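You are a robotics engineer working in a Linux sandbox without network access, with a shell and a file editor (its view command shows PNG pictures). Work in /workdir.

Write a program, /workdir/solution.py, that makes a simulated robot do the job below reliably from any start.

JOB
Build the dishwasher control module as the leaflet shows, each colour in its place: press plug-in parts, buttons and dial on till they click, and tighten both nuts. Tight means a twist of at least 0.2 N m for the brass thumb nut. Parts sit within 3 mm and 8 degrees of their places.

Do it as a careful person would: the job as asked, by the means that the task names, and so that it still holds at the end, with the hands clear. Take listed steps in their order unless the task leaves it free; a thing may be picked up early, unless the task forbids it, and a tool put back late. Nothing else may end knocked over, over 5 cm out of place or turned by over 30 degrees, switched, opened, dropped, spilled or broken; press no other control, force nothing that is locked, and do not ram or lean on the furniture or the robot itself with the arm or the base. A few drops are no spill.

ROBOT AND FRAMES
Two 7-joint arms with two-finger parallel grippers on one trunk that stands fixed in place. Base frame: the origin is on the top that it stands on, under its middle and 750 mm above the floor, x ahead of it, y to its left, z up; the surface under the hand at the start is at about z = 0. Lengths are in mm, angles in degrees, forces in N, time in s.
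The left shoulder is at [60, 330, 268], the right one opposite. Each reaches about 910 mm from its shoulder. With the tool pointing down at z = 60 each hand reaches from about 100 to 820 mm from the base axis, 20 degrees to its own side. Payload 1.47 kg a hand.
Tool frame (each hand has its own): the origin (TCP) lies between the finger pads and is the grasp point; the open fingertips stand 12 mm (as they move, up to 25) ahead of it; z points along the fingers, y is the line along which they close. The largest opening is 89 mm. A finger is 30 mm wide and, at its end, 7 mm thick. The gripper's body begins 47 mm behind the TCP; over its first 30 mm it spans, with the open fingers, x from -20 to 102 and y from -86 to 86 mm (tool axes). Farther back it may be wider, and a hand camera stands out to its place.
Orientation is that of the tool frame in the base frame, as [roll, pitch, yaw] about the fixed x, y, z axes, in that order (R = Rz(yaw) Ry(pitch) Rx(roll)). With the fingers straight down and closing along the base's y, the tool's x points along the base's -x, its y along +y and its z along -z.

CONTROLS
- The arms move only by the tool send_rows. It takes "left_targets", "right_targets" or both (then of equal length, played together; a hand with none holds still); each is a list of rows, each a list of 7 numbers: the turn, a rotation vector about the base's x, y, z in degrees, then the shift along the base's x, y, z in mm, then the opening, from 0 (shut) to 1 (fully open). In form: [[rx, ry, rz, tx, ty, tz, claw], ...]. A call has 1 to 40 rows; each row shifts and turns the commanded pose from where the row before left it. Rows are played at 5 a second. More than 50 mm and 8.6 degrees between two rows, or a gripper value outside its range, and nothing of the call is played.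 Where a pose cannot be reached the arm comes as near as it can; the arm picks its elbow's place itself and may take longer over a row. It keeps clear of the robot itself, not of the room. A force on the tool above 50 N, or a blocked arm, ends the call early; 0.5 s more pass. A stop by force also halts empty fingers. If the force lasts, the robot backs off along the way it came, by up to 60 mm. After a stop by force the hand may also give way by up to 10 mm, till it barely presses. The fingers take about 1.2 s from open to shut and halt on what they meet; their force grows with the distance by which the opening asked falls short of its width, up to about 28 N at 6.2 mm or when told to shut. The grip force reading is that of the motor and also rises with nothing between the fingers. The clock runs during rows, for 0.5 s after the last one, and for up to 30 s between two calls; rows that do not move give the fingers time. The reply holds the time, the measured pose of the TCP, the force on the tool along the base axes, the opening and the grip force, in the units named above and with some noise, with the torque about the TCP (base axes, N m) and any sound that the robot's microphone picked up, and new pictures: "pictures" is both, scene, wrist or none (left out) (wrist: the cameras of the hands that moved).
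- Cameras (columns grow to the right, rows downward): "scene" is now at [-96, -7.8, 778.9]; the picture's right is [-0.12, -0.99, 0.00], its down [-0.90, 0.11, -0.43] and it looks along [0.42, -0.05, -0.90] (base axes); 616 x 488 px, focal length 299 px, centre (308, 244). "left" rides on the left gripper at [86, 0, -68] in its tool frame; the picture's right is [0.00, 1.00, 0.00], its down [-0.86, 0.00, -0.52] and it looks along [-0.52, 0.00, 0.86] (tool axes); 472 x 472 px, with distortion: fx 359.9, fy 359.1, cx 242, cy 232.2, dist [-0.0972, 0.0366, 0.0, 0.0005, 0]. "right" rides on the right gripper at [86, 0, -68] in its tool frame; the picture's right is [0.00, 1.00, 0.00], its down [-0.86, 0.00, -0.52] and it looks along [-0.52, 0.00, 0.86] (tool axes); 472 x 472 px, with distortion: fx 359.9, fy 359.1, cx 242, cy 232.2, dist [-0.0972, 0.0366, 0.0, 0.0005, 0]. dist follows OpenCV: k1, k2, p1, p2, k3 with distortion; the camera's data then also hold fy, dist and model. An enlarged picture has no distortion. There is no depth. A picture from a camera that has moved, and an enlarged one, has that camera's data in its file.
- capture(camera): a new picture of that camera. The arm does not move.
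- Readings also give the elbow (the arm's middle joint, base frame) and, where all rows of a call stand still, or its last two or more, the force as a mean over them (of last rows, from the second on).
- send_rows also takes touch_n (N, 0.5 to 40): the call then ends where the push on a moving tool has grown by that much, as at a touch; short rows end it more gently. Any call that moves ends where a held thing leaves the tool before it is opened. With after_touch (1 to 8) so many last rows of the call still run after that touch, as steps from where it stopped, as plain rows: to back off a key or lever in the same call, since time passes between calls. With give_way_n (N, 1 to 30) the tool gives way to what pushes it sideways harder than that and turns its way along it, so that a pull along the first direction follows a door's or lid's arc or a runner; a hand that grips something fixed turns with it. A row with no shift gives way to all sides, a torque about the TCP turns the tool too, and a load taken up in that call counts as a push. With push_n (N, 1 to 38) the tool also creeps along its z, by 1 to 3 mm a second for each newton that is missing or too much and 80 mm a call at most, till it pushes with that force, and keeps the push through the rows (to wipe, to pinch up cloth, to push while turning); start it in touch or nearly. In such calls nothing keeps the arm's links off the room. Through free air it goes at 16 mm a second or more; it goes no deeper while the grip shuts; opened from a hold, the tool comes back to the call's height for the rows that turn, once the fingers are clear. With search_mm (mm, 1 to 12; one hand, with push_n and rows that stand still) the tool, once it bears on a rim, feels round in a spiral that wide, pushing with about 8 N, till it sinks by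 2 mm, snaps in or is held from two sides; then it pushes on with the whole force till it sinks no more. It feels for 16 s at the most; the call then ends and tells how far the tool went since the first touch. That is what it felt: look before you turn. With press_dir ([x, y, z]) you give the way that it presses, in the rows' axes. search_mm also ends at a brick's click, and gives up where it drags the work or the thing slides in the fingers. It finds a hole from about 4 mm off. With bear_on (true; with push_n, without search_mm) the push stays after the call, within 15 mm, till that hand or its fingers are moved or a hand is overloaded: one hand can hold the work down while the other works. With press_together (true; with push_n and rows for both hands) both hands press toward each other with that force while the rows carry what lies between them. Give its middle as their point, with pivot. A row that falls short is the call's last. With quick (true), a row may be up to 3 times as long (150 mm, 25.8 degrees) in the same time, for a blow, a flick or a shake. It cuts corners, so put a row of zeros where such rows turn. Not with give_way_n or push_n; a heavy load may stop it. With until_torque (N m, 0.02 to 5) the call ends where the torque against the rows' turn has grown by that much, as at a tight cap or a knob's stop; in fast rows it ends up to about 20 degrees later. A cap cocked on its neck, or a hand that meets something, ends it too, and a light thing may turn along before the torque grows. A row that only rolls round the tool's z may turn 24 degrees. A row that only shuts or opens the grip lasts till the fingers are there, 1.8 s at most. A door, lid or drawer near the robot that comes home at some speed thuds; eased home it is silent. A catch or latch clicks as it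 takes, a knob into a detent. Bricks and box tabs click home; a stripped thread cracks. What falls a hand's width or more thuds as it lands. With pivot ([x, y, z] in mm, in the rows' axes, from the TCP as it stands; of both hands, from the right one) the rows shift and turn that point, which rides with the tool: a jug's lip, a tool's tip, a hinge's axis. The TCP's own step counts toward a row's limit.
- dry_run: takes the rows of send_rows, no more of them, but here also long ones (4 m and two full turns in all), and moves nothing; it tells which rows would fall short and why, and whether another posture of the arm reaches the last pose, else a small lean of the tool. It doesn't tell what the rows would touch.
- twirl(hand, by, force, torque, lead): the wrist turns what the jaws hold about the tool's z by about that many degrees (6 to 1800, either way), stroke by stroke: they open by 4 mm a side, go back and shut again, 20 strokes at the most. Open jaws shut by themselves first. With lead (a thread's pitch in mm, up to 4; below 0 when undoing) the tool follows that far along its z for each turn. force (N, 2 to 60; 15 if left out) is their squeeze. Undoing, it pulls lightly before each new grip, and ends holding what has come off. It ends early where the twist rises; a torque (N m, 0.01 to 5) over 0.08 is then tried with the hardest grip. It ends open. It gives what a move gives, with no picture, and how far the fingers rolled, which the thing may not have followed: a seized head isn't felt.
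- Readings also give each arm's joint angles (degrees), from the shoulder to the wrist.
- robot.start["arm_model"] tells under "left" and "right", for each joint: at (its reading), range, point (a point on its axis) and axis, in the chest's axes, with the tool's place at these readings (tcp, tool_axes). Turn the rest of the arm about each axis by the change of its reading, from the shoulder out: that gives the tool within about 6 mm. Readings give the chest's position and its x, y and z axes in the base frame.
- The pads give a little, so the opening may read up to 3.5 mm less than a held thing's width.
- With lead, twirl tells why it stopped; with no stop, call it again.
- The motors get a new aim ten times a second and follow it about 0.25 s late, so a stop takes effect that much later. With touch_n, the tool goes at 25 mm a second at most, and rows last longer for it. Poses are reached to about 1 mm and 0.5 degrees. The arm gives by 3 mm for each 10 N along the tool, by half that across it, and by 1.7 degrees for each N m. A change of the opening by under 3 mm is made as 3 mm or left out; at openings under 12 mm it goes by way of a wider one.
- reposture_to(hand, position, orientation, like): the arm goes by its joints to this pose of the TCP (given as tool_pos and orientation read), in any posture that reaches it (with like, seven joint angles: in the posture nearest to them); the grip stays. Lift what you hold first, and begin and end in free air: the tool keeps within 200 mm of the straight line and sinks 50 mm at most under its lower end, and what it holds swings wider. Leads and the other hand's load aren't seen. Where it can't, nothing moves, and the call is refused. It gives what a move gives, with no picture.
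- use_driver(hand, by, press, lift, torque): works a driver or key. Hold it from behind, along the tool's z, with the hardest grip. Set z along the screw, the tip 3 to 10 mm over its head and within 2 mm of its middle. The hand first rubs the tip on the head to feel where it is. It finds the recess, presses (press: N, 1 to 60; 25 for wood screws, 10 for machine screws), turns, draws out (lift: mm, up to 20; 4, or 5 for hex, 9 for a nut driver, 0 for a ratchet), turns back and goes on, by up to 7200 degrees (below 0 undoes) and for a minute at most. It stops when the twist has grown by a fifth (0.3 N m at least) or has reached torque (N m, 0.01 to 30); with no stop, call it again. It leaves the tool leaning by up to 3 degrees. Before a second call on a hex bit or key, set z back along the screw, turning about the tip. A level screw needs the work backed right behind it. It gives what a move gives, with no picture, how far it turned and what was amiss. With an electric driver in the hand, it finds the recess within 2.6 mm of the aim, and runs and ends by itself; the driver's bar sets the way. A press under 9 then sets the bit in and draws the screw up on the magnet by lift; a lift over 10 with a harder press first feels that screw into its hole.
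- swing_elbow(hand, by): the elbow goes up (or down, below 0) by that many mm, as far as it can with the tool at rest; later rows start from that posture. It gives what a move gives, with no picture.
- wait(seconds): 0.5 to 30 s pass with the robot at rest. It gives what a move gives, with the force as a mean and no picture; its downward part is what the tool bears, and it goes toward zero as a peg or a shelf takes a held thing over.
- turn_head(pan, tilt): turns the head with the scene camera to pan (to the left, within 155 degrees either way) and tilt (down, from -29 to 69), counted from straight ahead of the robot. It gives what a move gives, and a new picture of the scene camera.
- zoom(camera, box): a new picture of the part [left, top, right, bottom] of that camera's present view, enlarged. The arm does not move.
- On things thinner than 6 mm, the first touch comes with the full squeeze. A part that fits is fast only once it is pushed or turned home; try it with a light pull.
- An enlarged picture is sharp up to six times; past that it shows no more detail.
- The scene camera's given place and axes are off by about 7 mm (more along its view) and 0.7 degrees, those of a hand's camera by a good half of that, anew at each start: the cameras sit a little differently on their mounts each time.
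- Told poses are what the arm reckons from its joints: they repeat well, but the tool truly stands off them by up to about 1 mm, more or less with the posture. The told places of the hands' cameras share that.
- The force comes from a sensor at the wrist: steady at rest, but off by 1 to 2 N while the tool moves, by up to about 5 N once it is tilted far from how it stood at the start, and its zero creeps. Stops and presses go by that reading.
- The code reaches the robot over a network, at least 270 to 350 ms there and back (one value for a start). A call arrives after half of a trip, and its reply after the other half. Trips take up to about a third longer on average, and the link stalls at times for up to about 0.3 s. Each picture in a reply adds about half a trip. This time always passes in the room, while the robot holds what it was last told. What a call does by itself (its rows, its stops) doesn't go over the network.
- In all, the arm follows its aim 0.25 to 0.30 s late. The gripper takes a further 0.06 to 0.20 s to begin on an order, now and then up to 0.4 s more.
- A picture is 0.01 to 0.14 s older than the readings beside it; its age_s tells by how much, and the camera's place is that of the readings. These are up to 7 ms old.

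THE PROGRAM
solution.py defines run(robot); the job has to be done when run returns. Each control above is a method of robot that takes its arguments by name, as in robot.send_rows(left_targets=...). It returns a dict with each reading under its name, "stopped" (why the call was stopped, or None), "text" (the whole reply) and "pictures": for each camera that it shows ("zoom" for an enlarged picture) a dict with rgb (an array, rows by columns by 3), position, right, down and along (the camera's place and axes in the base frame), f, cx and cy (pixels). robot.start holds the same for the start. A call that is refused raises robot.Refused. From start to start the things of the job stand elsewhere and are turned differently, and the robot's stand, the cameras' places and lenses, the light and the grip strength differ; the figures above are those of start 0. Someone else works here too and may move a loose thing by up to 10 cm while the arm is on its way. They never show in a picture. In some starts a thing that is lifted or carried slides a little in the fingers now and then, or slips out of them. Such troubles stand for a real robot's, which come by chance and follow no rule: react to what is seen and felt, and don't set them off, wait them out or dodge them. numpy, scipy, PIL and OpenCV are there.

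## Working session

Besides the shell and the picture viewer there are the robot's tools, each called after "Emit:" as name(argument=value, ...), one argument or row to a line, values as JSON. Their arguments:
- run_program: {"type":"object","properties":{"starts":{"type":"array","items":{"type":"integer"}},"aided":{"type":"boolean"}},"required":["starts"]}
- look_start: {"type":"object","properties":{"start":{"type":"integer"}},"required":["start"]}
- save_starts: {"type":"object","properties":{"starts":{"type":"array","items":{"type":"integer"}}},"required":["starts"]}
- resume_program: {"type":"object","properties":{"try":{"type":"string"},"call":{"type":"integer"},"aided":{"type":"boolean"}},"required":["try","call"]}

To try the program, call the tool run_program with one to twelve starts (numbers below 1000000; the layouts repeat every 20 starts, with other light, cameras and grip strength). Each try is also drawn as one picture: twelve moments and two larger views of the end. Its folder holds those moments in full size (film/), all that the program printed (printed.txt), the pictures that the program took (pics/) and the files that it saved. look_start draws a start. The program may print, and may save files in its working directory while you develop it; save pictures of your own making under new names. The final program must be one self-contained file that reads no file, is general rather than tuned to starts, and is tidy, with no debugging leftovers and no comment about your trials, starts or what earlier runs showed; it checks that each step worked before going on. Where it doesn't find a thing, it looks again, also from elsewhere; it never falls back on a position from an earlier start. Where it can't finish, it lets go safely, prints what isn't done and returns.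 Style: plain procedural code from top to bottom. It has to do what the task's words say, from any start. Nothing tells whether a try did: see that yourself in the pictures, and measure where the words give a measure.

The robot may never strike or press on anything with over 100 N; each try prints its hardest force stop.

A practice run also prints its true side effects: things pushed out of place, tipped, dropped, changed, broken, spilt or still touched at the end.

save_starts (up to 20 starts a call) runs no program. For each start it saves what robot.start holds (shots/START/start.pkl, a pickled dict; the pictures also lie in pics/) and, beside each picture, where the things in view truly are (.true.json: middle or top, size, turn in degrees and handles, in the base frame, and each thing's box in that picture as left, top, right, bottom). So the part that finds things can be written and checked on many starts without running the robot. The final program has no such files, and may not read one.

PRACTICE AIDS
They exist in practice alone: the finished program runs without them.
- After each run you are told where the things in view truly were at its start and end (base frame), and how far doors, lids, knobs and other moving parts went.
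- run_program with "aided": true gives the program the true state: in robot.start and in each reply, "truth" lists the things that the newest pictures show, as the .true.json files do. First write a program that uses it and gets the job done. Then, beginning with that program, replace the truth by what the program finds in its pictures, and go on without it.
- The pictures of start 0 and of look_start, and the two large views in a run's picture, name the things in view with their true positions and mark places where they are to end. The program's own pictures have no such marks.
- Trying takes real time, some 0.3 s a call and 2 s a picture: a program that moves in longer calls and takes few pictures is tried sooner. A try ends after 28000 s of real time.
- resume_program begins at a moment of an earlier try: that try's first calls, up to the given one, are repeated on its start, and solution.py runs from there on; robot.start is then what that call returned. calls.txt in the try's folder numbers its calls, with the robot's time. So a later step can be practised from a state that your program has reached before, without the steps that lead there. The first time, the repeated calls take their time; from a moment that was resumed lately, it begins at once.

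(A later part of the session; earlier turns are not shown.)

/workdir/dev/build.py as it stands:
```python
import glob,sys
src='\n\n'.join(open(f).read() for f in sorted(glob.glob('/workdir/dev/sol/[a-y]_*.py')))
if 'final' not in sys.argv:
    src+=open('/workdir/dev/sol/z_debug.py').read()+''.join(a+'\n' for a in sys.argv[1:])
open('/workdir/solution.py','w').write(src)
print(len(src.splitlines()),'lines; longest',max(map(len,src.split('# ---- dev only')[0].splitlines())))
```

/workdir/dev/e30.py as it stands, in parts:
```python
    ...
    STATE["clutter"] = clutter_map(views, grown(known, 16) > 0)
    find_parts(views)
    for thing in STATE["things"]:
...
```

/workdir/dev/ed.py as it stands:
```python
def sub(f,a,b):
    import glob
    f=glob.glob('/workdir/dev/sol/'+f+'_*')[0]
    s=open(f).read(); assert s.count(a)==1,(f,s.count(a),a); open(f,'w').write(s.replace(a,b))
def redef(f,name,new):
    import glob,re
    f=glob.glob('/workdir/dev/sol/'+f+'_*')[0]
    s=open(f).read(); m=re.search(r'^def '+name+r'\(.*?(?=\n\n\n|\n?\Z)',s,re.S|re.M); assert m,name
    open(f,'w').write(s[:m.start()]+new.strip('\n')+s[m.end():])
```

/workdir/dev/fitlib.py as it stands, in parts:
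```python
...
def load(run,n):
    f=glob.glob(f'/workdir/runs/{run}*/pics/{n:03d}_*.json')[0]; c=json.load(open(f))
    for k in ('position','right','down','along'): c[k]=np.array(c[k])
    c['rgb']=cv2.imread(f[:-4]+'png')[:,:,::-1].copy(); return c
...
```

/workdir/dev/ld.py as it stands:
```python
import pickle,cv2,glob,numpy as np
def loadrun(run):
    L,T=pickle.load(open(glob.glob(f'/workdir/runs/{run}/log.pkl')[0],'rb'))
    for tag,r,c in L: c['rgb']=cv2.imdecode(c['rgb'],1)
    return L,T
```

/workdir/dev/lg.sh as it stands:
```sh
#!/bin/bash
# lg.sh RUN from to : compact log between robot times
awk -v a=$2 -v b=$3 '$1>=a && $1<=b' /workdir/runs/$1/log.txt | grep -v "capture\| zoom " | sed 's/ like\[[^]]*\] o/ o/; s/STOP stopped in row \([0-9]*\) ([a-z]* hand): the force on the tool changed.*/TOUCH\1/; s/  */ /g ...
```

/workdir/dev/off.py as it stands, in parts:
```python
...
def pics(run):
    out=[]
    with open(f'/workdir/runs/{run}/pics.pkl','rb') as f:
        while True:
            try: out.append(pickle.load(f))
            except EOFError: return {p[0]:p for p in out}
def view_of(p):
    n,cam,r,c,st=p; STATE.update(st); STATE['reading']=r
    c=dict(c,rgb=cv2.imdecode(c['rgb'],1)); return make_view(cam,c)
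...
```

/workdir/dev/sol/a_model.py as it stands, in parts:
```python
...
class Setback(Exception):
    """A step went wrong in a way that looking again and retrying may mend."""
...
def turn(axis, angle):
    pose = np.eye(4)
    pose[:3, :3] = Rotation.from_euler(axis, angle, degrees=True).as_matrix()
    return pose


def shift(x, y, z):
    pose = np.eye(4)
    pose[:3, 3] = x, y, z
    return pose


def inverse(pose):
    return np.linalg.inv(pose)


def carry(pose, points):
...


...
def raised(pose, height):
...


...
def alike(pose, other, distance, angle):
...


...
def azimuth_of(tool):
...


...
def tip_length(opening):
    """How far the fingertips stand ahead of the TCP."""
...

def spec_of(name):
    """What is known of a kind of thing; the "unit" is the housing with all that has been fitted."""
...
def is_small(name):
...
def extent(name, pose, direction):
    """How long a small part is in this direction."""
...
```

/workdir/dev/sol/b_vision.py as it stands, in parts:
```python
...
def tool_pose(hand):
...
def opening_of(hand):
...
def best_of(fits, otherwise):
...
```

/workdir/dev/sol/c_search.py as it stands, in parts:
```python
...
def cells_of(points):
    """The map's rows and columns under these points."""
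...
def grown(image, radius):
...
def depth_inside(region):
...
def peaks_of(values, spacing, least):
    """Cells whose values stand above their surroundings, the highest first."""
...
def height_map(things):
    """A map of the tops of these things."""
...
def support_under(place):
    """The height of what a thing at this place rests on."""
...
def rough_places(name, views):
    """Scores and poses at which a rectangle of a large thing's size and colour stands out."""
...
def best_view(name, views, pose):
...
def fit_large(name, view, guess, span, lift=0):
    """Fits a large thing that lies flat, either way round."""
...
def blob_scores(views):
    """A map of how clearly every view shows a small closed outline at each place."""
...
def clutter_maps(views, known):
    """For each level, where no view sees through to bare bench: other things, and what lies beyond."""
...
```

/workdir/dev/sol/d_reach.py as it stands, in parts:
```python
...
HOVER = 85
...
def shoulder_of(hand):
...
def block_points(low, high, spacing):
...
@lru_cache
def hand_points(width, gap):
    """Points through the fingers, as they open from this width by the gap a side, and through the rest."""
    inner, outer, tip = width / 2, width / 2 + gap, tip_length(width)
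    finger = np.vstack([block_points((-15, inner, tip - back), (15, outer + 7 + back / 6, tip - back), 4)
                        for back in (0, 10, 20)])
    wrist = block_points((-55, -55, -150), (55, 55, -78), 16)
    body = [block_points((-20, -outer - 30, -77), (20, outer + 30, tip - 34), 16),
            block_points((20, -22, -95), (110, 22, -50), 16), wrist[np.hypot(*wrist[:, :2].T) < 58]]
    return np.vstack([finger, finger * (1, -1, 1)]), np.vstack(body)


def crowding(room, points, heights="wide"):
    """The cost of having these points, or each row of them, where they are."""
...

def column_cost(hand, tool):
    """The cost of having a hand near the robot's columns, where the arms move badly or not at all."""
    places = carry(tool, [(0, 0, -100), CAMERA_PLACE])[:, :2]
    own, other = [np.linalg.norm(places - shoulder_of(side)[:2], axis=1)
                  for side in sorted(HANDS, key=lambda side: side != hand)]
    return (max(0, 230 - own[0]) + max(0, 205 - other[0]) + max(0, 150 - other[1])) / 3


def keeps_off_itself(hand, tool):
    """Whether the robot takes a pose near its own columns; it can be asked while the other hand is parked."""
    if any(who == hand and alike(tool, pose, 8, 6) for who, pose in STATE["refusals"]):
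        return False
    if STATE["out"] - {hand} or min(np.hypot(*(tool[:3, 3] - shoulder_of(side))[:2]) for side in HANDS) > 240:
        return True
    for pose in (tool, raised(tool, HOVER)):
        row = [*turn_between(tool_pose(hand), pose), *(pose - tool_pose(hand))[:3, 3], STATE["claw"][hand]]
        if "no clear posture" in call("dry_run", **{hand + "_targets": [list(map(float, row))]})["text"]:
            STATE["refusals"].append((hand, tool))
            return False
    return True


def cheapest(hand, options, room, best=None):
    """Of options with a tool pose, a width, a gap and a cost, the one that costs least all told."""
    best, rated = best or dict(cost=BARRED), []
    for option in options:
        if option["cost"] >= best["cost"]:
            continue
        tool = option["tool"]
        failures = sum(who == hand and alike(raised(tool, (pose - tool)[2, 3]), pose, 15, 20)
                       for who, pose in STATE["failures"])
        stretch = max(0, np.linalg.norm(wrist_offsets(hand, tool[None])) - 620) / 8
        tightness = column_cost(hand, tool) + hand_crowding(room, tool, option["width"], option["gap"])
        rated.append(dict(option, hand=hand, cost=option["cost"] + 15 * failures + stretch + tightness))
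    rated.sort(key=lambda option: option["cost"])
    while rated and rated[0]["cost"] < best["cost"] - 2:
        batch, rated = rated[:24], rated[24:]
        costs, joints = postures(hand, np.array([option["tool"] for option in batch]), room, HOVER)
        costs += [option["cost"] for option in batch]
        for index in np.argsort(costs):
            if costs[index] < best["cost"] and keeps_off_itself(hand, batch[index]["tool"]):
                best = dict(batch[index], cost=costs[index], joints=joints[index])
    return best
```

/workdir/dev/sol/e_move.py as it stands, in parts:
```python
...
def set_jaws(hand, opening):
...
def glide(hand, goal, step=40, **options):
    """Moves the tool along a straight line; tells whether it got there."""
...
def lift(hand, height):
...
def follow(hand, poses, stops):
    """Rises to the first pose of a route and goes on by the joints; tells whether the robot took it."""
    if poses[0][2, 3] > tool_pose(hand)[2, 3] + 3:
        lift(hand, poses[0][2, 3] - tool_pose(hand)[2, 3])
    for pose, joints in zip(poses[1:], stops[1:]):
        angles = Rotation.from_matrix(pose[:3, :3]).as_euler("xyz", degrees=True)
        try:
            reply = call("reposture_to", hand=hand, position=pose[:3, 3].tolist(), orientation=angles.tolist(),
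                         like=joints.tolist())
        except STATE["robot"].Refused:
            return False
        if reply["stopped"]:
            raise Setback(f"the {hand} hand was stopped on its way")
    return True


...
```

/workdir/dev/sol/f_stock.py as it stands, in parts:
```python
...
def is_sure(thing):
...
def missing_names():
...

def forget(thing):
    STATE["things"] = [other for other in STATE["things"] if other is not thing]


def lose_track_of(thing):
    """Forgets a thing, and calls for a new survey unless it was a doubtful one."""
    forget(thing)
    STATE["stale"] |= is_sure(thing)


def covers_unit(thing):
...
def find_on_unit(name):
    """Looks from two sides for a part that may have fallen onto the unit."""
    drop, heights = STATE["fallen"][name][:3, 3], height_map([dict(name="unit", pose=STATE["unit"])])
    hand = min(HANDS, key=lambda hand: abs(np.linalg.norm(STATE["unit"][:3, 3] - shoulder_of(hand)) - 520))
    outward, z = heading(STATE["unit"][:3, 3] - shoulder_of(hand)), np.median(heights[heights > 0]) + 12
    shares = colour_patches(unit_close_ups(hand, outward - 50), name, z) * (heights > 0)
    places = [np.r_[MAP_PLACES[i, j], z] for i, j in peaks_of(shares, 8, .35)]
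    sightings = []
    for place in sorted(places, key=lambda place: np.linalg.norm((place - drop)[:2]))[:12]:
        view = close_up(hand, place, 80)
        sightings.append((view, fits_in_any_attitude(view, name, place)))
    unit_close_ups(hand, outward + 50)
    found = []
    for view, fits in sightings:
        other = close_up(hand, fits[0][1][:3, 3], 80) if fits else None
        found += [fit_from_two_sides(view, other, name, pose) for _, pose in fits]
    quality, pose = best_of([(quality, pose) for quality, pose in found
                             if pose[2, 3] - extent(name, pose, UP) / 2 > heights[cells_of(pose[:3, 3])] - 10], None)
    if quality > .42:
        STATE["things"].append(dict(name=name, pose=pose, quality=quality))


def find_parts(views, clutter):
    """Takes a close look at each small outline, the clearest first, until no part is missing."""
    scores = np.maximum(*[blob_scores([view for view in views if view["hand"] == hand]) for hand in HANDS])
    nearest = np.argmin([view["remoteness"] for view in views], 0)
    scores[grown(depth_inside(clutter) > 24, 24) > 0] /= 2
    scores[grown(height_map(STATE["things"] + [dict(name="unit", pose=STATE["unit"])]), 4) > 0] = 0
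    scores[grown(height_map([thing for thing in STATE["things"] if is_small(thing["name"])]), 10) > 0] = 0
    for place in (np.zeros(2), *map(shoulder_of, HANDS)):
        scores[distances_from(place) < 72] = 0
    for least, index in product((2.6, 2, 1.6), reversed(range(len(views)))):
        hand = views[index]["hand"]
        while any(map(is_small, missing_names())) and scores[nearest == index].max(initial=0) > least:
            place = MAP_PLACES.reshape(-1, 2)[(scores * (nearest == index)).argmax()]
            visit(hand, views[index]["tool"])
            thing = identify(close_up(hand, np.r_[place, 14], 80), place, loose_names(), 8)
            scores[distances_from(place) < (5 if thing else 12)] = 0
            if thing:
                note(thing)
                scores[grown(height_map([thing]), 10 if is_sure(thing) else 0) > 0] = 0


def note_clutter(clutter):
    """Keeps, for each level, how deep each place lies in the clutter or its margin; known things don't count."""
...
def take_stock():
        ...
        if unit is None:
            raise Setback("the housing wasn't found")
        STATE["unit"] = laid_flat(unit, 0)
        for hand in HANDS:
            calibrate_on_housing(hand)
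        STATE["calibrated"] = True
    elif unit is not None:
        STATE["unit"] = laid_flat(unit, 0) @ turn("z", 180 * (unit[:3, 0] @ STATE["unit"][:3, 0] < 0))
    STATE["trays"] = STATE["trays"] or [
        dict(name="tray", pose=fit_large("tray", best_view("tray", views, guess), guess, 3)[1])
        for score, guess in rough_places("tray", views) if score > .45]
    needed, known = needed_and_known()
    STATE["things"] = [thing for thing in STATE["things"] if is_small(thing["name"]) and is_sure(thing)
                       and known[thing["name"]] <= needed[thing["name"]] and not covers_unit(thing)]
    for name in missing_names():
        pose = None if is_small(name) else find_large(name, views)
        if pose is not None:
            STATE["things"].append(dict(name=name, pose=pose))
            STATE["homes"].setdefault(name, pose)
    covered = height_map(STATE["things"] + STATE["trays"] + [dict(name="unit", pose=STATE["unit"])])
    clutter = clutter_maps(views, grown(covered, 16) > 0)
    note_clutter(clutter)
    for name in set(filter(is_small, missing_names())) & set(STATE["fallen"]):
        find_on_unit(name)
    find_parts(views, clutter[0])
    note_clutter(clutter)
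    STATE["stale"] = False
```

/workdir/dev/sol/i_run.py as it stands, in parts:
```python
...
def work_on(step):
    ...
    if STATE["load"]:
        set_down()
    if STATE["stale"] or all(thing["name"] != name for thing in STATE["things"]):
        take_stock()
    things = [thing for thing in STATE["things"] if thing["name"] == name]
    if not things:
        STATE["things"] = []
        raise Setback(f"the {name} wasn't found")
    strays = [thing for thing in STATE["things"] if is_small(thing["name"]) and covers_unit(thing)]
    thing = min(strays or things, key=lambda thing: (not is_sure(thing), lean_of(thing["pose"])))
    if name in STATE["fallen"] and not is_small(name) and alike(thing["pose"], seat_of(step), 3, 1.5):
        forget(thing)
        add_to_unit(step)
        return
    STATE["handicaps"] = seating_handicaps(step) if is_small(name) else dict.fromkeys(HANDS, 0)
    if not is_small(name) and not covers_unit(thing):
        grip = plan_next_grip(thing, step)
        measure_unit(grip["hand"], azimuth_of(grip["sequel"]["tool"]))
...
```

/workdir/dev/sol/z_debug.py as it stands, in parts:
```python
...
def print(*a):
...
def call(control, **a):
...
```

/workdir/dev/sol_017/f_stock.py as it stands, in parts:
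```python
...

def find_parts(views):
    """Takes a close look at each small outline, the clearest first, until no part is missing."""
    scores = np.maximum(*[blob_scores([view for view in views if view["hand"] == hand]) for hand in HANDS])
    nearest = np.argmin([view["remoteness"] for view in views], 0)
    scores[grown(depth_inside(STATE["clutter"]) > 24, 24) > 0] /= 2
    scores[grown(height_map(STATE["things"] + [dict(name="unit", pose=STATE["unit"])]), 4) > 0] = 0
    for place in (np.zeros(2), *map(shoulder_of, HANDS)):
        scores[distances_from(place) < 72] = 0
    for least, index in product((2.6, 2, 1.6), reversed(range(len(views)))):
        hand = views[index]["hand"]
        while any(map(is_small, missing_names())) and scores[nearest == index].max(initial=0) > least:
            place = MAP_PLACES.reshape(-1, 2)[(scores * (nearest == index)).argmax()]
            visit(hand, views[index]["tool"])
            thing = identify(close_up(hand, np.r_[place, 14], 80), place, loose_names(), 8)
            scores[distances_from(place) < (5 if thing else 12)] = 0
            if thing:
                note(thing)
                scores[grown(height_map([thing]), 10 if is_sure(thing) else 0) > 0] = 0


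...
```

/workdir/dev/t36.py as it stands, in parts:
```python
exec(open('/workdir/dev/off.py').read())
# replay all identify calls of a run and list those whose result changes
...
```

View /workdir/dev/s1.png

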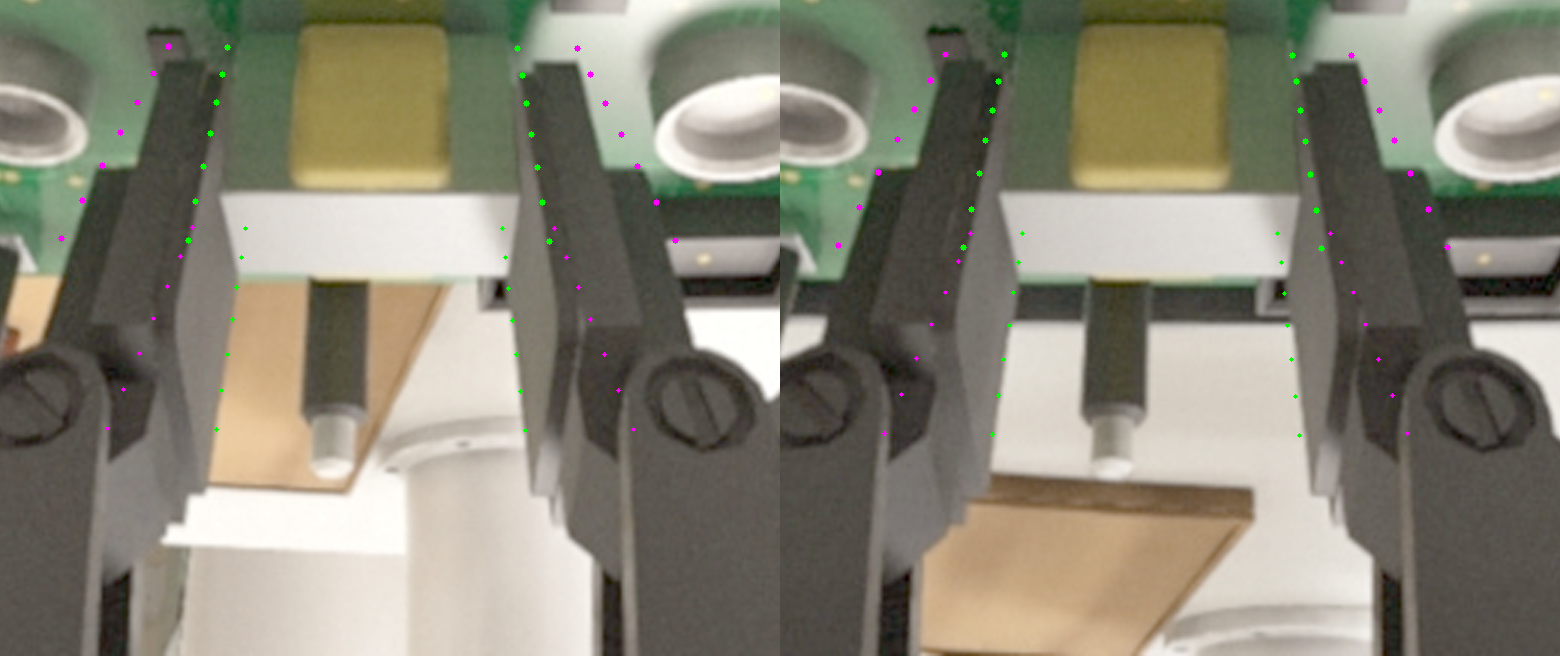

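```bash
cd /workdir; cat > dev/t37.py <<'E'
exec(open('/workdir/dev/off.py').read())
import re
ims=[]
for s in sys.argv[1:]:
    run=f'018_start{s}'; P=pics(run); ks=[n for n in P if 'dist' in P[n][3]][:12]
    t1=float([l for l in open(f'/workdir/runs/{run}/log.txt') if 'take_stock' in l][0].split()[0])
    last=[n for n in P if P[n][2]['clock']>t1][0]
    views=[view_of(P[n]) for n in ks]; view_of(P[last]); R=pickle.load(open(f'/workdir/shots/{s}/start.pkl','rb')); STATE['arms']=R['arm_model']; STATE['chest']=shift(*R['chest position'])
    big=[t for t in STATE['things'] if not is_small(t['name'])]
    covered=height_map(big+STATE['trays']+[dict(name='unit',pose=STATE['unit'])])
    cl=clutter_maps(views,grown(covered,16)>0)
    scores=np.maximum(*[blob_scores([v for v in views if v['hand']==h]) for h in HANDS]); allmin=blob_scores(views)
    pickle.dump((cl,scores,allmin,covered,[(t['name'],t['pose'],t.get('quality',1)) for t in STATE['things']]),open(f'/tmp/t37_{s}.pkl','wb'))
E
export OMP_NUM_THREADS=1; (python3 dev/t37.py 1 2 3 5 6 8 & python3 dev/t37.py 9 10 12 15 16 19; wait); cat > dev/t38.py <<'E'
exec(open('/workdir/dev/off.py').read())
ims=[]
for s in (1,2,3,5,6,8,9,10,12,15,16,19):
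    cl,scores,allmin,covered,things=pickle.load(open(f'/tmp/t37_{s}.pkl','rb'))
    thick=grown(depth_inside(cl[0])>24,24)>0
    im=np.full((*MAP_SIZE,3),255,np.uint8); im[covered>0]=(200,230,200); im[cl[0]]=(255,200,150); im[thick]=(200,200,200); im[cl[1]&thick]=(150,150,150)
    im[scores>1.6]=(0,200,255); im[scores>2.6]=(0,0,255)
    for n,p,q in things:
        if is_small(n): i,j=cells_of(p[:3,3]); cv2.circle(im,(int(j),int(i)),9,(0,0,0) if q>=SURE else (255,0,255),1)
    im=im[::-1,::-1][:400,80:-60].copy(); cv2.putText(im,str(s),(5,390),0,1,(0,0,0),2); ims.append(cv2.resize(im,None,fx=.72,fy=.72,interpolation=cv2.INTER_AREA))
cv2.imwrite('/workdir/dev/s1.png',np.vstack([np.hstack(ims[k:k+3]) for k in range(0,12,3)]))
E
python3 dev/t38.py
```

```text
(no output)
```

View /workdir/dev/s1.png

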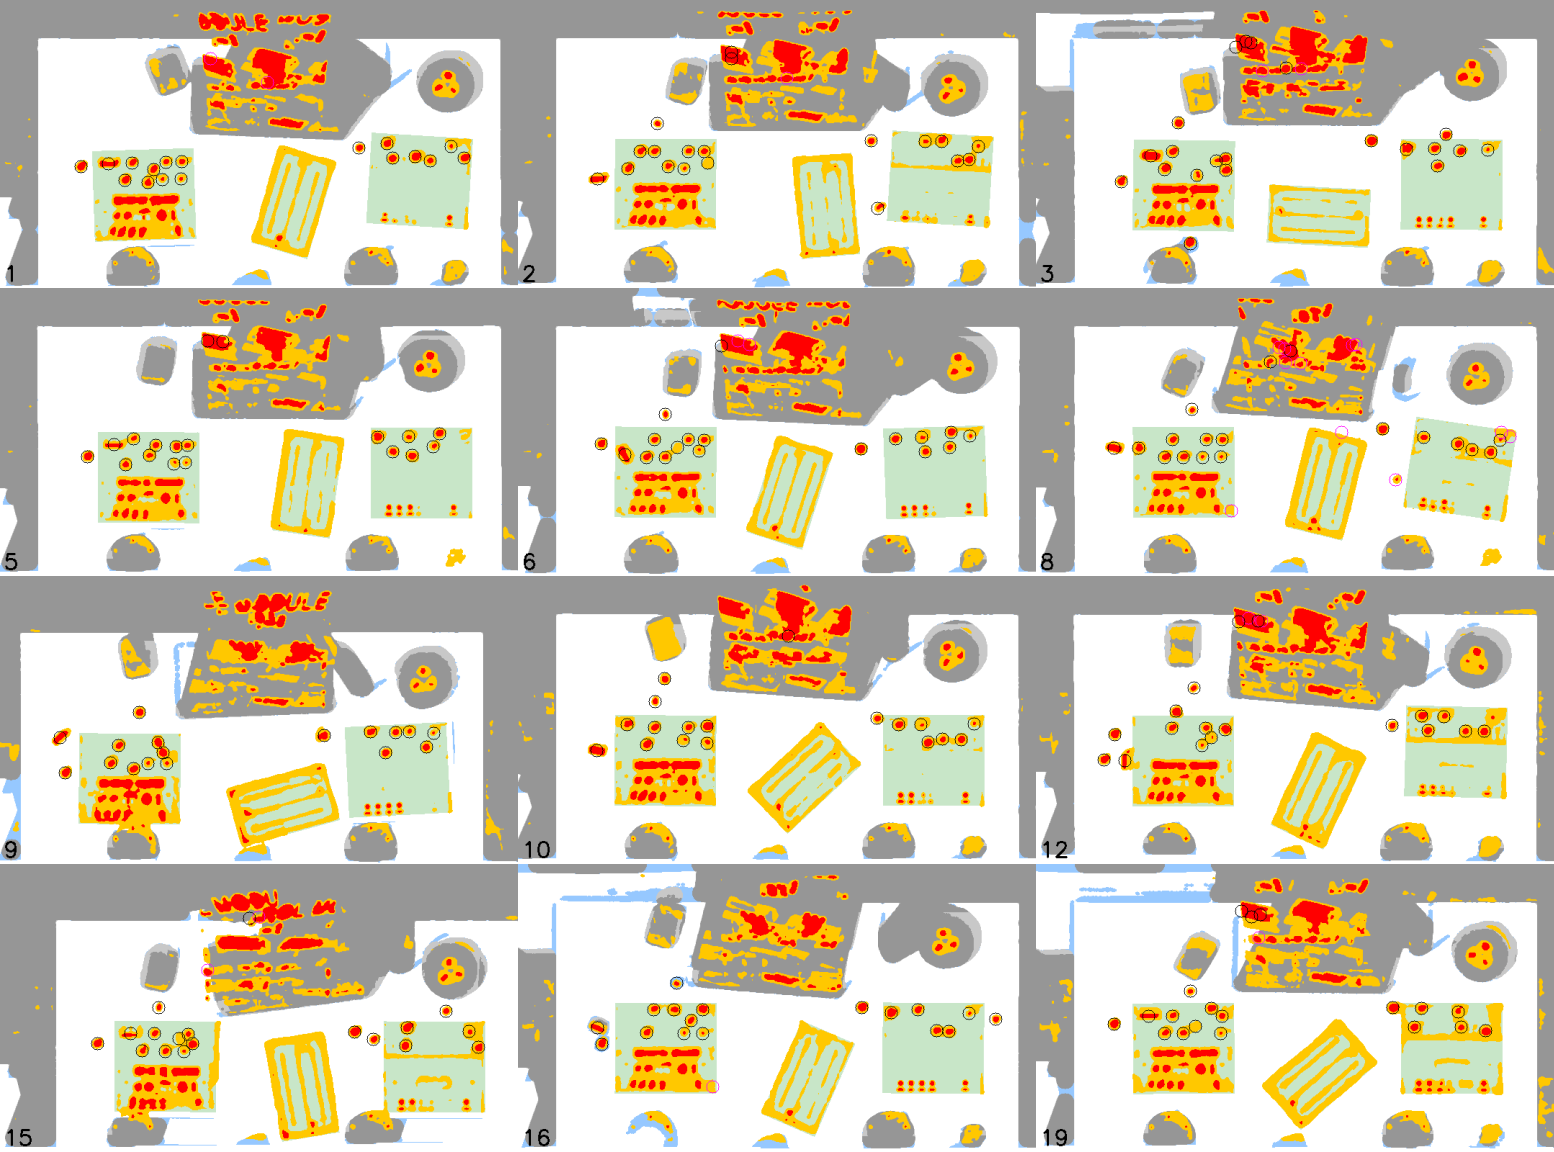

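```bash
cd /workdir; dev/lg.sh 018_start3 237 345 150 | grep "plan_grip\|PRINT\|plug q" | head -20; cd dev; cp -r sol sol_018; cat > e31.py <<'E'
from ed import *
# fingers with their ribs
redef('d','hand_points','''
def hand_points(width, gap):
    """Points through the fingers, as they open from this width by the gap a side, and through the rest."""
    inner, outer, tip = width / 2, width / 2 + gap, tip_length(width)
    sections = (0, 15, 7), (10, 15, 7), (20, 15, 9), (4.5, 7, 10), (9, 7, 13), (20, 7, 15)
    finger = np.vstack([block_points((-half, inner, tip - back), (half, outer + thickness, tip - back), 4)
                        for back, half, thickness in sections])
    wrist = block_points((-55, -55, -150), (55, 55, -78), 16)
    body = [block_points((-20, -outer - 30, -77), (20, outer + 30, tip - 34), 16),
            block_points((20, -22, -95), (110, 22, -50), 16), wrist[np.hypot(*wrist[:, :2].T) < 58]]
    return np.vstack([finger, finger * (1, -1, 1)]), np.vstack(body)
''')
redef('d','column_cost','''
def column_cost(hand, tool):
    """The cost of having a hand near the robot's columns, where the arms move badly or not at all."""
    places = carry(tool, [(0, 0, -100), CAMERA_PLACE, (0, 0, -250)])[:, :2]
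    own, other = [np.linalg.norm(places - shoulder_of(side)[:2], axis=1)
                  for side in sorted(HANDS, key=lambda side: side != hand)]
    return (max(0, 230 - own[0]) + max(0, 205 - other[0], 225 - other[2]) + max(0, 150 - other[1])) / 3


def failure_cost(hand, tool):
    """The cost of a pose that is like those at which this hand has failed before."""
    return sum(15 * np.exp(-np.hypot(*(pose - tool)[:2, 3]) / 40) for who, pose in STATE["failures"]
               if who == hand and alike(tool, pose, 200, 20))
''')
sub('d','''        failures = sum(who == hand and alike(raised(tool, (pose - tool)[2, 3]), pose, 15, 20)
                       for who, pose in STATE["failures"])
''','')
sub('d','option["cost"] + 15 * failures + stretch + tightness','option["cost"] + failure_cost(hand, tool) + stretch + tightness')
sub('d','''    if STATE["out"] - {hand} or min(np.hypot(*(tool[:3, 3] - shoulder_of(side))[:2]) for side in HANDS) > 240:
''','''    places = carry(tool, [(0, 0, 0), (0, 0, -200)])
    if STATE["out"] - {hand} or min(np.hypot(*(places - shoulder_of(side)).T[:2]).min() for side in HANDS) > 240:
''')
# back off after a stop
redef('e','go','''
def back_off(hand, goal, trouble):
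    """Notes that a hand failed to get to a goal, and takes it up and away."""
    STATE["failures"].append((hand, goal))
    lift(hand, 50)
    raise Setback(f"the {hand} hand {trouble}")


def go(hand, goal, step=40):
    if not glide(hand, goal, step):
        back_off(hand, goal, "didn't get where it was sent")
''')
sub('e','''            raise Setback(f"the {hand} hand was stopped on its way")''','''            back_off(hand, poses[-1], "was stopped on its way")''')
# leaflet
sub('f','def find_parts(views, clutter):','def find_parts(views):')
sub('f','''    scores[grown(depth_inside(clutter) > 24, 24) > 0] /= 2
''','''    scores[grown(STATE["clutter"][0] > 60, 52) > 0] = 0
''')
sub('f','find_parts(views, clutter[0])','find_parts(views)')
sub('f','''    STATE["trays"] = STATE["trays"] or [
        dict(name="tray", pose=fit_large("tray", best_view("tray", views, guess), guess, 3)[1])
        for score, guess in rough_places("tray", views) if score > .45]
''','''    for score, guess in rough_places("tray", views) if len(STATE["trays"]) < 2 else []:
        if score > .45 and not support_under(guess[:3, 3]):
            pose = fit_large("tray", best_view("tray", views, guess), guess, 3)[1]
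            STATE["trays"].append(dict(name="tray", pose=pose))
''')
sub('f','[:12]:','[:24]:')
sub('f','''    quality, pose = best_of([(quality, pose) for quality, pose in found
                             if pose[2, 3] - extent(name, pose, UP) / 2 > heights[cells_of(pose[:3, 3])] - 10], None)
    if quality > .42:
        STATE["things"].append(dict(name=name, pose=pose, quality=quality))''','''    found = [(quality - .08 * sum(alike(pose, tool, 40, 360) for _, tool in STATE["failures"]), pose)
             for quality, pose in found
             if quality > .45 and pose[2, 3] - extent(name, pose, UP) / 2 > heights[cells_of(pose[:3, 3])] - 10]
    if found:
        quality, pose = best_of(found, None)
        STATE["things"].append(dict(name=name, pose=pose, quality=quality - .2))''')
sub('f','''    """Looks from two sides for a part that may have fallen onto the unit."""''','''    """Looks from two sides for a part that may have fallen onto the unit; sockets can pass for parts there."""''')
sub('f','''    forget(thing)
    STATE["stale"] |= is_sure(thing)''','''    forget(thing)
    STATE["stale"] |= is_sure(thing) or thing["name"] in STATE["fallen"]''')
sub('f','''"""Forgets a thing, and calls for a new survey unless it was a doubtful one."""''','''"""Forgets a thing, and calls for a new survey unless it was a doubtful find and nothing has fallen."""''')
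sub('i','''    strays = [thing for thing in STATE["things"] if is_small(thing["name"]) and covers_unit(thing)]
''','''    strays = [thing for thing in STATE["things"] if is_small(thing["name"]) and thing["name"] in STATE["fallen"]
              and covers_unit(thing) and (is_sure(thing) or thing["name"] in missing_names())]
''')
redef('g','take','''
def comes_loose(hand, name):
    """Lifts a gripped thing gently; a nut that has dropped onto a thread is unscrewed."""
    for _ in range(3):
        if glide(hand, raised(tool_pose(hand), 10), 4, touch_n=9):
            return True
        if name == "nut":
            call("twirl", hand=hand, by=-720, lead=-THREAD_PITCH)
            set_jaws(hand, 0)
    return False


def take(grip):
    """Closes the fingers on a thing and lifts it."""
    hand, thing, tool, width = grip["hand"], grip["thing"], grip["tool"], grip["width"]
    name, opening = thing["name"], width + 2 * grip["gap"]
    set_jaws(hand, opening)
    go(hand, raised(tool, 32), 20)
    if glide(hand, raised(tool, 6), 5, touch_n=4) and glide(hand, tool, 3, touch_n=4):
        set_jaws(hand, 0)
        hold = inverse(tool) @ thing["pose"]
        hold[::2, 3] = (inverse(tool_pose(hand)) @ thing["pose"])[::2, 3]
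        least = min(width, *spec_of(name)["size"]) if grip["aim"] == "move" else width
        if least - 3 < opening_of(hand) < width + 3 and comes_loose(hand, name):
            forget(thing)
            down = -turn("z", azimuth_of(tool))[:3, 0] if grip["aim"] == "tip" else -UP
            STATE["load"] = dict(hand=hand, name=name, width=max(opening_of(hand), least - 3), hold=hold,
                                 origin=thing["pose"], down=down @ thing["pose"][:3, :3])
            lift(hand, HOVER - 10)
            return
    lose_track_of(thing)
    STATE["failures"].append((hand, tool))
    set_jaws(hand, opening)
    lift(hand, HOVER)
    raise Setback(f"the fingers didn't get hold of the {name}")
''')
E
python3 e31.py; python3 build.py; grep -n -B1 "def hand_points" sol/d_reach.py
```

```text
 239.5 plan_grip yellow plug cost 100.0
 239.5 PRINT Setback: the yellow plug cant be reached
 306.1 identify [380 176] -> white plug q0.78 [379.1 173. 14.1] yaw3.2 lean90.1
 306.1 identify [596 182] -> white plug q0.57 [594.6 179.8 9. ] yaw7.7 lean176.8
 336.0 plan_grip yellow plug cost 2.1 right tip gap5 [342.6 182.6 36.6] az108 t-10.0
 343.2 identify [346. 171.] -> yellow plug q0.86 [346.8 170.2 14.3] yaw17.3 lean90.7
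 343.2 plan_grip yellow plug cost 0.0 right tip gap5 [343.3 181.5 36.8] az107 t-10.0
2068 lines; longest 120
73-@lru_cache
74:def hand_points(width, gap):
```

```bash
cd /workdir; sed -n '334,340p' runs/018_start19/calls.txt | cut -c1-150; cat >> dev/sol/z_debug.py <<'E'
RESUME = None
_begin2 = begin
def begin(robot):
    if RESUME is None: return _begin2(robot)
    import base64, zlib
    d = _pickle.loads(zlib.decompress(base64.b64decode(RESUME)))
    STATE.update(robot=robot, reading=robot.start, stale=False, surveys=1, failures=[], faults=[], clicked=False, homes={}, refusals=[])
    STATE.update(d); STATE["claw"] = {h: 0. if STATE["load"] and STATE["load"]["hand"] == h else min(1., opening_of(h) / 88.7) for h in HANDS}
    for l in STATE["lens"].values(): l["rgb"] = np.zeros((472, 472, 3))
    note_clutter(np.array([MAP_PLACES[..., 0] > 460] * 3))
E
cat > dev/resume.py <<'E'
# resume.py RUN PIC [extra lines]: builds a solution.py that starts from the state saved with that picture
exec(open('/workdir/dev/off.py').read())
import base64,zlib,subprocess
run,n=sys.argv[1],int(sys.argv[2]); P=pics(run); p=P[n]; st=dict(p[4]); s=int(run.split('start')[1])
import os
R=pickle.load(open(f'/workdir/shots/{s if os.path.exists(f"/workdir/shots/{s}") else s%20}/start.pkl','rb')); STATE['reading']=R
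chest=shift(*R['chest position']); chest[:3,:3]=np.transpose(R['chest axes']); lens={}
for h in HANDS:
    v=view_of([q for q in P.values() if q[1]==h and 'dist' in q[3]][0]); lens[h]={k:v[k] for k in ('hand','focal','centre','dist')}; lens[h]['on_tool']=inverse(v['tool'])@v['told']
st.update(arms=R['arm_model'],chest=chest,lens=lens,out={p[1]})
st['things']=[t for t in st['things'] if is_sure(t)]
b=base64.b64encode(zlib.compress(pickle.dumps(st))).decode()
subprocess.run(['python3','/workdir/dev/build.py',f'RESUME="{b}"',*sys.argv[3:]])
E
python3 dev/resume.py 018_start19 338 "CAP=800"; cat > dev/t39.py <<'E'
exec(open('/workdir/dev/off.py').read())
for s in (1,2,3,5,6,8,9,10,12,15,16,19):
    cl,scores,allmin,covered,things=pickle.load(open(f'/tmp/t37_{s}.pkl','rb'))
    R=pickle.load(open(f'/workdir/shots/{s}/start.pkl','rb')); STATE['arms']=R['arm_model']; STATE['chest']=shift(*R['chest position']); STATE['things']=[]
    note_clutter(cl); z=grown(STATE['clutter'][0]>60,52)>0
    left=scores*~z*(covered==0)*(MAP_PLACES[...,0]>440)
    print(s,'zeroed',[(n,p[:2,3].round().tolist()) for n,p,q in things if z[cells_of(p[:3,3])] and p[0,3]<560],'| kept far',[(n,p[:2,3].round().tolist()) for n,p,q in things if not z[cells_of(p[:3,3])] and p[0,3]>515],'| peaks',[(MAP_PLACES[i,j].tolist()) for i,j in peaks_of(left.astype(np.float32),20,2.6)])
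E
python3 dev/t39.py
```

```text
334 646.1 s zoom
335 648.9 s reposture_to
336 649.3 s zoom
337 651.0 s zoom
338 652.6 s zoom
339 654.2 s zoom
340 658.6 s reposture_to
2080 lines; longest 120
1 zeroed [] | kept far [] | peaks [[704, 86]]
2 zeroed [] | kept far [] | peaks [[678, 130], [476, 310]]
3 zeroed [] | kept far [] | peaks [[446, -440], [478, 304]]
5 zeroed [] | kept far [] | peaks [[680, 124]]
6 zeroed [] | kept far [] | peaks [[676, 106], [468, 290]]
8 zeroed [] | kept far [] | peaks [[480, 264]]
9 zeroed [] | kept far [] | peaks [[442, 310]]
10 zeroed [] | kept far [('relay', [533.0, 291.0])] | peaks [[472, 318], [532, 290]]
12 zeroed [] | kept far [] | peaks [[442, 308], [508, 262]]
15 zeroed [('white plug', [524.0, 121.0])] | kept far [] | peaks [[518, 124], [486, 122], [446, 124], [616, 74], [652, 0], [568, 128]]
16 zeroed [] | kept far [] | peaks [[486, 258]]
19 zeroed [] | kept far [('dial', [678.0, 76.0]), ('dial', [689.0, 128.0]), ('white cap', [672.0, 100.0])] | peaks [[682, 80], [696, 110], [466, 270]]
```

Emit:
resume_program(
  try="018_start19",
  call=338,
)

```text
start 19: the program ran to its end; ended at 960 s after 118 calls; force stops 0; side effects: none; picture: runs/019_start19/film.png
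truly, at the start (base frame, mm): control housing middle [233.0, -89.0, 30.0], turned 131.0 degrees; green circuit board middle [251.0, 290.0, 30.0], turned -90.0 degrees; control fascia middle [259.0, -455.0, 29.0], turned -90.0 degrees; plug-in relay middle [374.0, 482.0, 8.0], turned 134.0 degrees; plug-in relay middle [349.0, 342.0, 19.0], turned -90.0 degrees; plug-in relay middle [349.0, 290.0, 19.0], turned -90.0 degrees; round board fuse middle [368.0, 256.0, 14.0], turned -61.0 degrees; round board fuse middle [349.0, 186.0, 17.0], turned -90.0 degrees; timer display middle [397.0, 386.0, 19.0], turned -90.0 degrees; board buzzer middle [397.0, 320.0, 17.0], turned -90.0 degrees; white coding plug middle [397.0, 182.0, 17.0], turned -90.0 degrees; blue coding plug middle [466.0, 270.0, 6.0], turned 10.0 degrees; yellow coding plug middle [417.0, 212.0, 14.0], turned 8.0 degrees; brass thumb nut middle [408.0, -473.0, 16.0], turned 40.0 degrees; brass thumb nut middle [420.0, -292.0, 8.0], turned -4.0 degrees; blue button cap middle [355.0, -549.0, 15.0], turned -11.0 degrees
truly, at the end (base frame, mm): control housing middle [224.0, -87.0, 30.0], turned 132.0 degrees; green circuit board middle [225.0, -87.0, 40.0], turned 132.0 degrees; control fascia middle [224.0, -87.0, 45.0], turned 132.0 degrees; plug-in relay middle [374.0, 482.0, 8.0], turned 134.0 degrees; plug-in relay middle [349.0, 342.0, 19.0], turned -90.0 degrees; plug-in relay middle [349.0, 290.0, 19.0], turned -90.0 degrees; round board fuse middle [369.0, 257.0, 14.0], turned 37.0 degrees; round board fuse middle [349.0, 186.0, 17.0], turned -90.0 degrees; timer display middle [397.0, 386.0, 19.0], turned -90.0 degrees; board buzzer middle [397.0, 320.0, 17.0], turned -90.0 degrees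; white coding plug middle [397.0, 182.0, 17.0], turned -90.0 degrees; blue coding plug middle [466.0, 270.0, 6.0], turned 10.0 degrees; yellow coding plug middle [417.0, 212.0, 14.0], turned 8.0 degrees; brass thumb nut middle [408.0, -473.0, 16.0], turned 40.0 degrees; brass thumb nut middle [144.0, -14.0, 57.0], turned -158.0 degrees; blue button cap middle [355.0, -549.0, 15.0], turned -11.0 degrees
```

```bash
cd /workdir; dev/lg.sh 019_start19 0 790 175 | head -50; grep -c . runs/019_start19/log.txt;  dev/lg.sh 019_start19 935 990 175 | head -20
```

```text
 652.6 == ROUND (nut, 108, 10, 50)
 652.6 plan_grip nut cost 24.9 right move gap5 [148. -8.5 80.4] az87 t0.0
 656.1 #1 r repo 0 [ 188.8 -334.8 252.2] az13 t0.0 j[ -0. -78. -1. 161. -1. 98. -14.] o 88.5 
 658.6 #2 r repo 0 [148.1 -8.1 165.2] az87 t-0.2 j[ 74. -22. 0. 149. -0. 53. -12.] o 88.5 
 658.6 plan_grip nut cost 23.5 right move gap5 [148.1 -9. 80.8] az91 t0.0
 661.8 #4 r send 1 [148.4 -8.4 165.5] az87 t0.0 F[0.1, -0.4, 0.4] o 36.1 
 663.4 #5 r send 4 [147.3 -9.5 111.9] az91 t0.1 F[0.1, -0.2, 0.2] o 36.1 
 665.6 #6 r send 7 {touch_n: 4} [148.3 -8.6 86.9] az91 t0.1 F[0.2, -0.2, 0.5] o 36.1 
 667.3 #7 r send 4 {touch_n: 4} [148.2 -9.4 81.3] az91 t-0.1 F[0.0, -0.2, 0.3] o 36.1 
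 668.9 #8 r send 1 [148.3 -9.2 81.5] az91 t-0.1 F[0.7, -0.2, 0.4] o 25.2 
 670.3 #9 r send 4 {touch_n: 9} [147.6 -10.2 81.5] az91 t-0.2 F[-1.5, -3.1, 1.9] o 25.2 TOUCH3
 732.6 #10 r twir 0 [147.5 -10. 83.8] az91 t-0.7 F[0.3, -0.3, 0.3] o 38.1 
 734.2 #11 r send 1 [147.5 -10. 83.8] az91 t-0.7 F[0.3, -0.5, 0.4] o 24.9 
 735.6 #12 r send 4 {touch_n: 9} [146.3 -11.2 83.8] az91 t-0.9 F[-1.9, -3.2, 2.2] o 24.9 TOUCH3
 744.0 #13 r twir 0 [146.2 -10.6 89.7] az231 t-0.1 F[0.5, -0.2, 0.0] o 24.9 STOP it has come off its thread and is still held
 745.0 #14 r send 1 [146.2 -10.7 89.6] az231 t-0.1 F[0.2, -0.3, 0.0] o 24.9 
 746.6 #15 r send 4 {touch_n: 9} [146.2 -10.8 99.4] az231 t-0.2 F[0.4, -0.3, 0.1] o 24.9 
 748.5 #16 r send 5 [146.2 -11.4 175.1] az231 t-0.1 F[0.4, -0.3, 0.0] o 24.9 
 748.5 plan_setting_down cost 3.4 [320.2 40. 33.5] az180 t-0.0
 751.2 #17 r repo 0 [319.8 39.7 118.9] az180 t0.1 j[ 55. 6. -0. 130. 0. 45. -125.] o 24.9 
 753.6 #18 r send 4 [320.5 40.1 62.7] az180 t0.1 F[0.1, -0.2, 0.0] o 24.9 
 756.2 #19 r send 9 {touch_n: 4} [320.4 40. 33.3] az180 t0.0 F[0.2, -0.5, 0.1] o 24.9 
 758.6 #20 r send 13 {touch_n: 2} [320.3 40.3 27.9] az180 t-0.5 F[0.2, -0.1, 1.0] o 24.9 TOUCH8
 760.1 #21 r send 1 [320.3 40.2 27.8] az180 t-0.5 F[0.4, -0.1, 0.6] o 34.7 
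 761.9 #22 r send 5 [320.8 40.3 112.6] az180 t0.0 F[0.2, -0.2, 0.4] o 34.7 
 761.9 == ROUND (nut, 108, 10, 50)
 761.9 plan_grip nut cost 0.0 right fit gap5 [320.3 40.4 28.3] az180 t0.0
 761.9 identify [320. 40.] -> nut q0.71 [320.9 40.3 8. ] yaw0.0 lean0.8
 761.9 plan_grip nut cost 0.0 right fit gap5 [320.9 40.3 28.6] az180 t0.0
 766.1 #24 r send 1 [320.9 40.4 112.8] az180 t0.0 F[0.2, 0.0, 0.2] o 34.7 
 767.8 #25 r send 4 [320.3 40.4 60.3] az180 t0.1 F[0.4, -0.4, 0.4] o 34.7 
 770.0 #26 r send 7 {touch_n: 4} [320.9 40.2 34.7] az180 t-0.5 F[0.4, -0.6, 0.5] o 34.7 
 771.7 #27 r send 4 {touch_n: 4} [321.2 40.5 28.6] az180 t0.1 F[0.2, -0.4, 0.5] o 34.7 
 773.3 #28 r send 1 [321.2 40.5 28.8] az180 t0.1 F[-0.1, -0.4, 0.5] o 24.9 
 775.0 #29 r send 4 {touch_n: 9} [320.9 40.3 38.9] az180 t0.1 F[0.4, -0.3, -0.2] o 24.9 
 776.8 #30 r send 5 [321.2 40.3 114.1] az180 t0.1 F[0.2, -0.3, -0.1] o 24.9 
 779.2 #31 r repo 0 [148.1 -9.1 162.9] az146 t0.6 j[ 73. -22. 2. 150. 2. 52. -73.] o 24.9 
 779.2 seated_tool [148.2 -9.4 78.3] az146 t0.7
 780.9 #32 r send 4 [148. -10.1 110.8] az146 t0.6 F[0.1, -0.4, 0.0] o 24.9 
 780.9 check_hold nut q0.68 [ 0.8 -0.2 0.2 0. -0. 0. ] slid q0.68 [-0.8 -0.1 1.9 -0. -0. 0. ]
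 780.9 check_seat nut q0.62 [-2.1 2.3 0.8]
 780.9 seated_tool [148.8 -12.9 78.2] az147 t0.7
 783.3 #34 r send 3 [149.2 -13.1 92.3] az147 t0.7 F[0.2, -0.4, 0.1] o 24.9 
 785.0 #35 r send 4 {touch_n: 3} [148.2 -11.9 87.6] az147 t1.1 F[-2.2, 0.6, 0.3] o 24.9 
 786.3 #36 r send 16 {touch_n: 3} [148. -11.6 86.3] az147 t1.1 F[-3.2, 0.6, 0.7] Tz-0.03 o 24.9 TOUCH2
132
 935.0 #108 r send 2 [144. -14.2 79.2] az149 t-0.1 F[0.4, -0.8, 0.7] o 33.6 
 936.5 #109 r send 1 [144. -13.8 79. ] az149 t-0.1 F[-0.8, -2.0, 0.9] o 24.9 
 937.5 #110 r send 1 [144. -13.8 79. ] az149 t-0.1 F[-0.1, -1.4, 0.4] o 24.9 
 943.8 #111 r send 28 {until_torque: 0.12} [143.4 -13.4 78.5] az-4 t0.1 F[-0.8, -1.0, 1.5] Tz-0.08 o 24.9 STOP stopped in row 26 (right hand): the torque grew by the amount as
 945.3 #112 r send 1 [143.3 -13.5 78.4] az-3 t0.1 F[0.4, -0.6, 0.5] o 33.9 
 947.5 #113 r send 7 [143. -13.8 78.2] az150 t-0.4 F[0.3, -0.6, 0.7] o 33.9 
 948.7 #114 r send 2 [144.4 -13.2 79.3] az149 t0.1 F[0.2, -0.6, 0.5] o 33.9 
 950.2 #115 r send 1 [144.2 -14. 79.1] az149 t0.1 F[-0.8, -2.3, 1.1] o 25.5 
 957.1 #116 r send 39 {until_torque: 0.3} [144. -14. 79.] az128 t0.0 F[-1.4, -2.5, 0.7] Tz-0.16 o 24.9 STOP stopped in row 15 (right hand): the torque grew by the amount asked
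 958.4 #117 r send 1 [144.1 -13.9 79.1] az129 t0.0 F[0.4, -0.9, 0.7] o 33.9 
 960.2 #118 r send 5 [143.4 -14. 164.2] az129 t0.1 F[0.5, -0.7, 0.4] o 33.9 
 960.2 == ROUND (red cap, -34, -42, 50.5)
```

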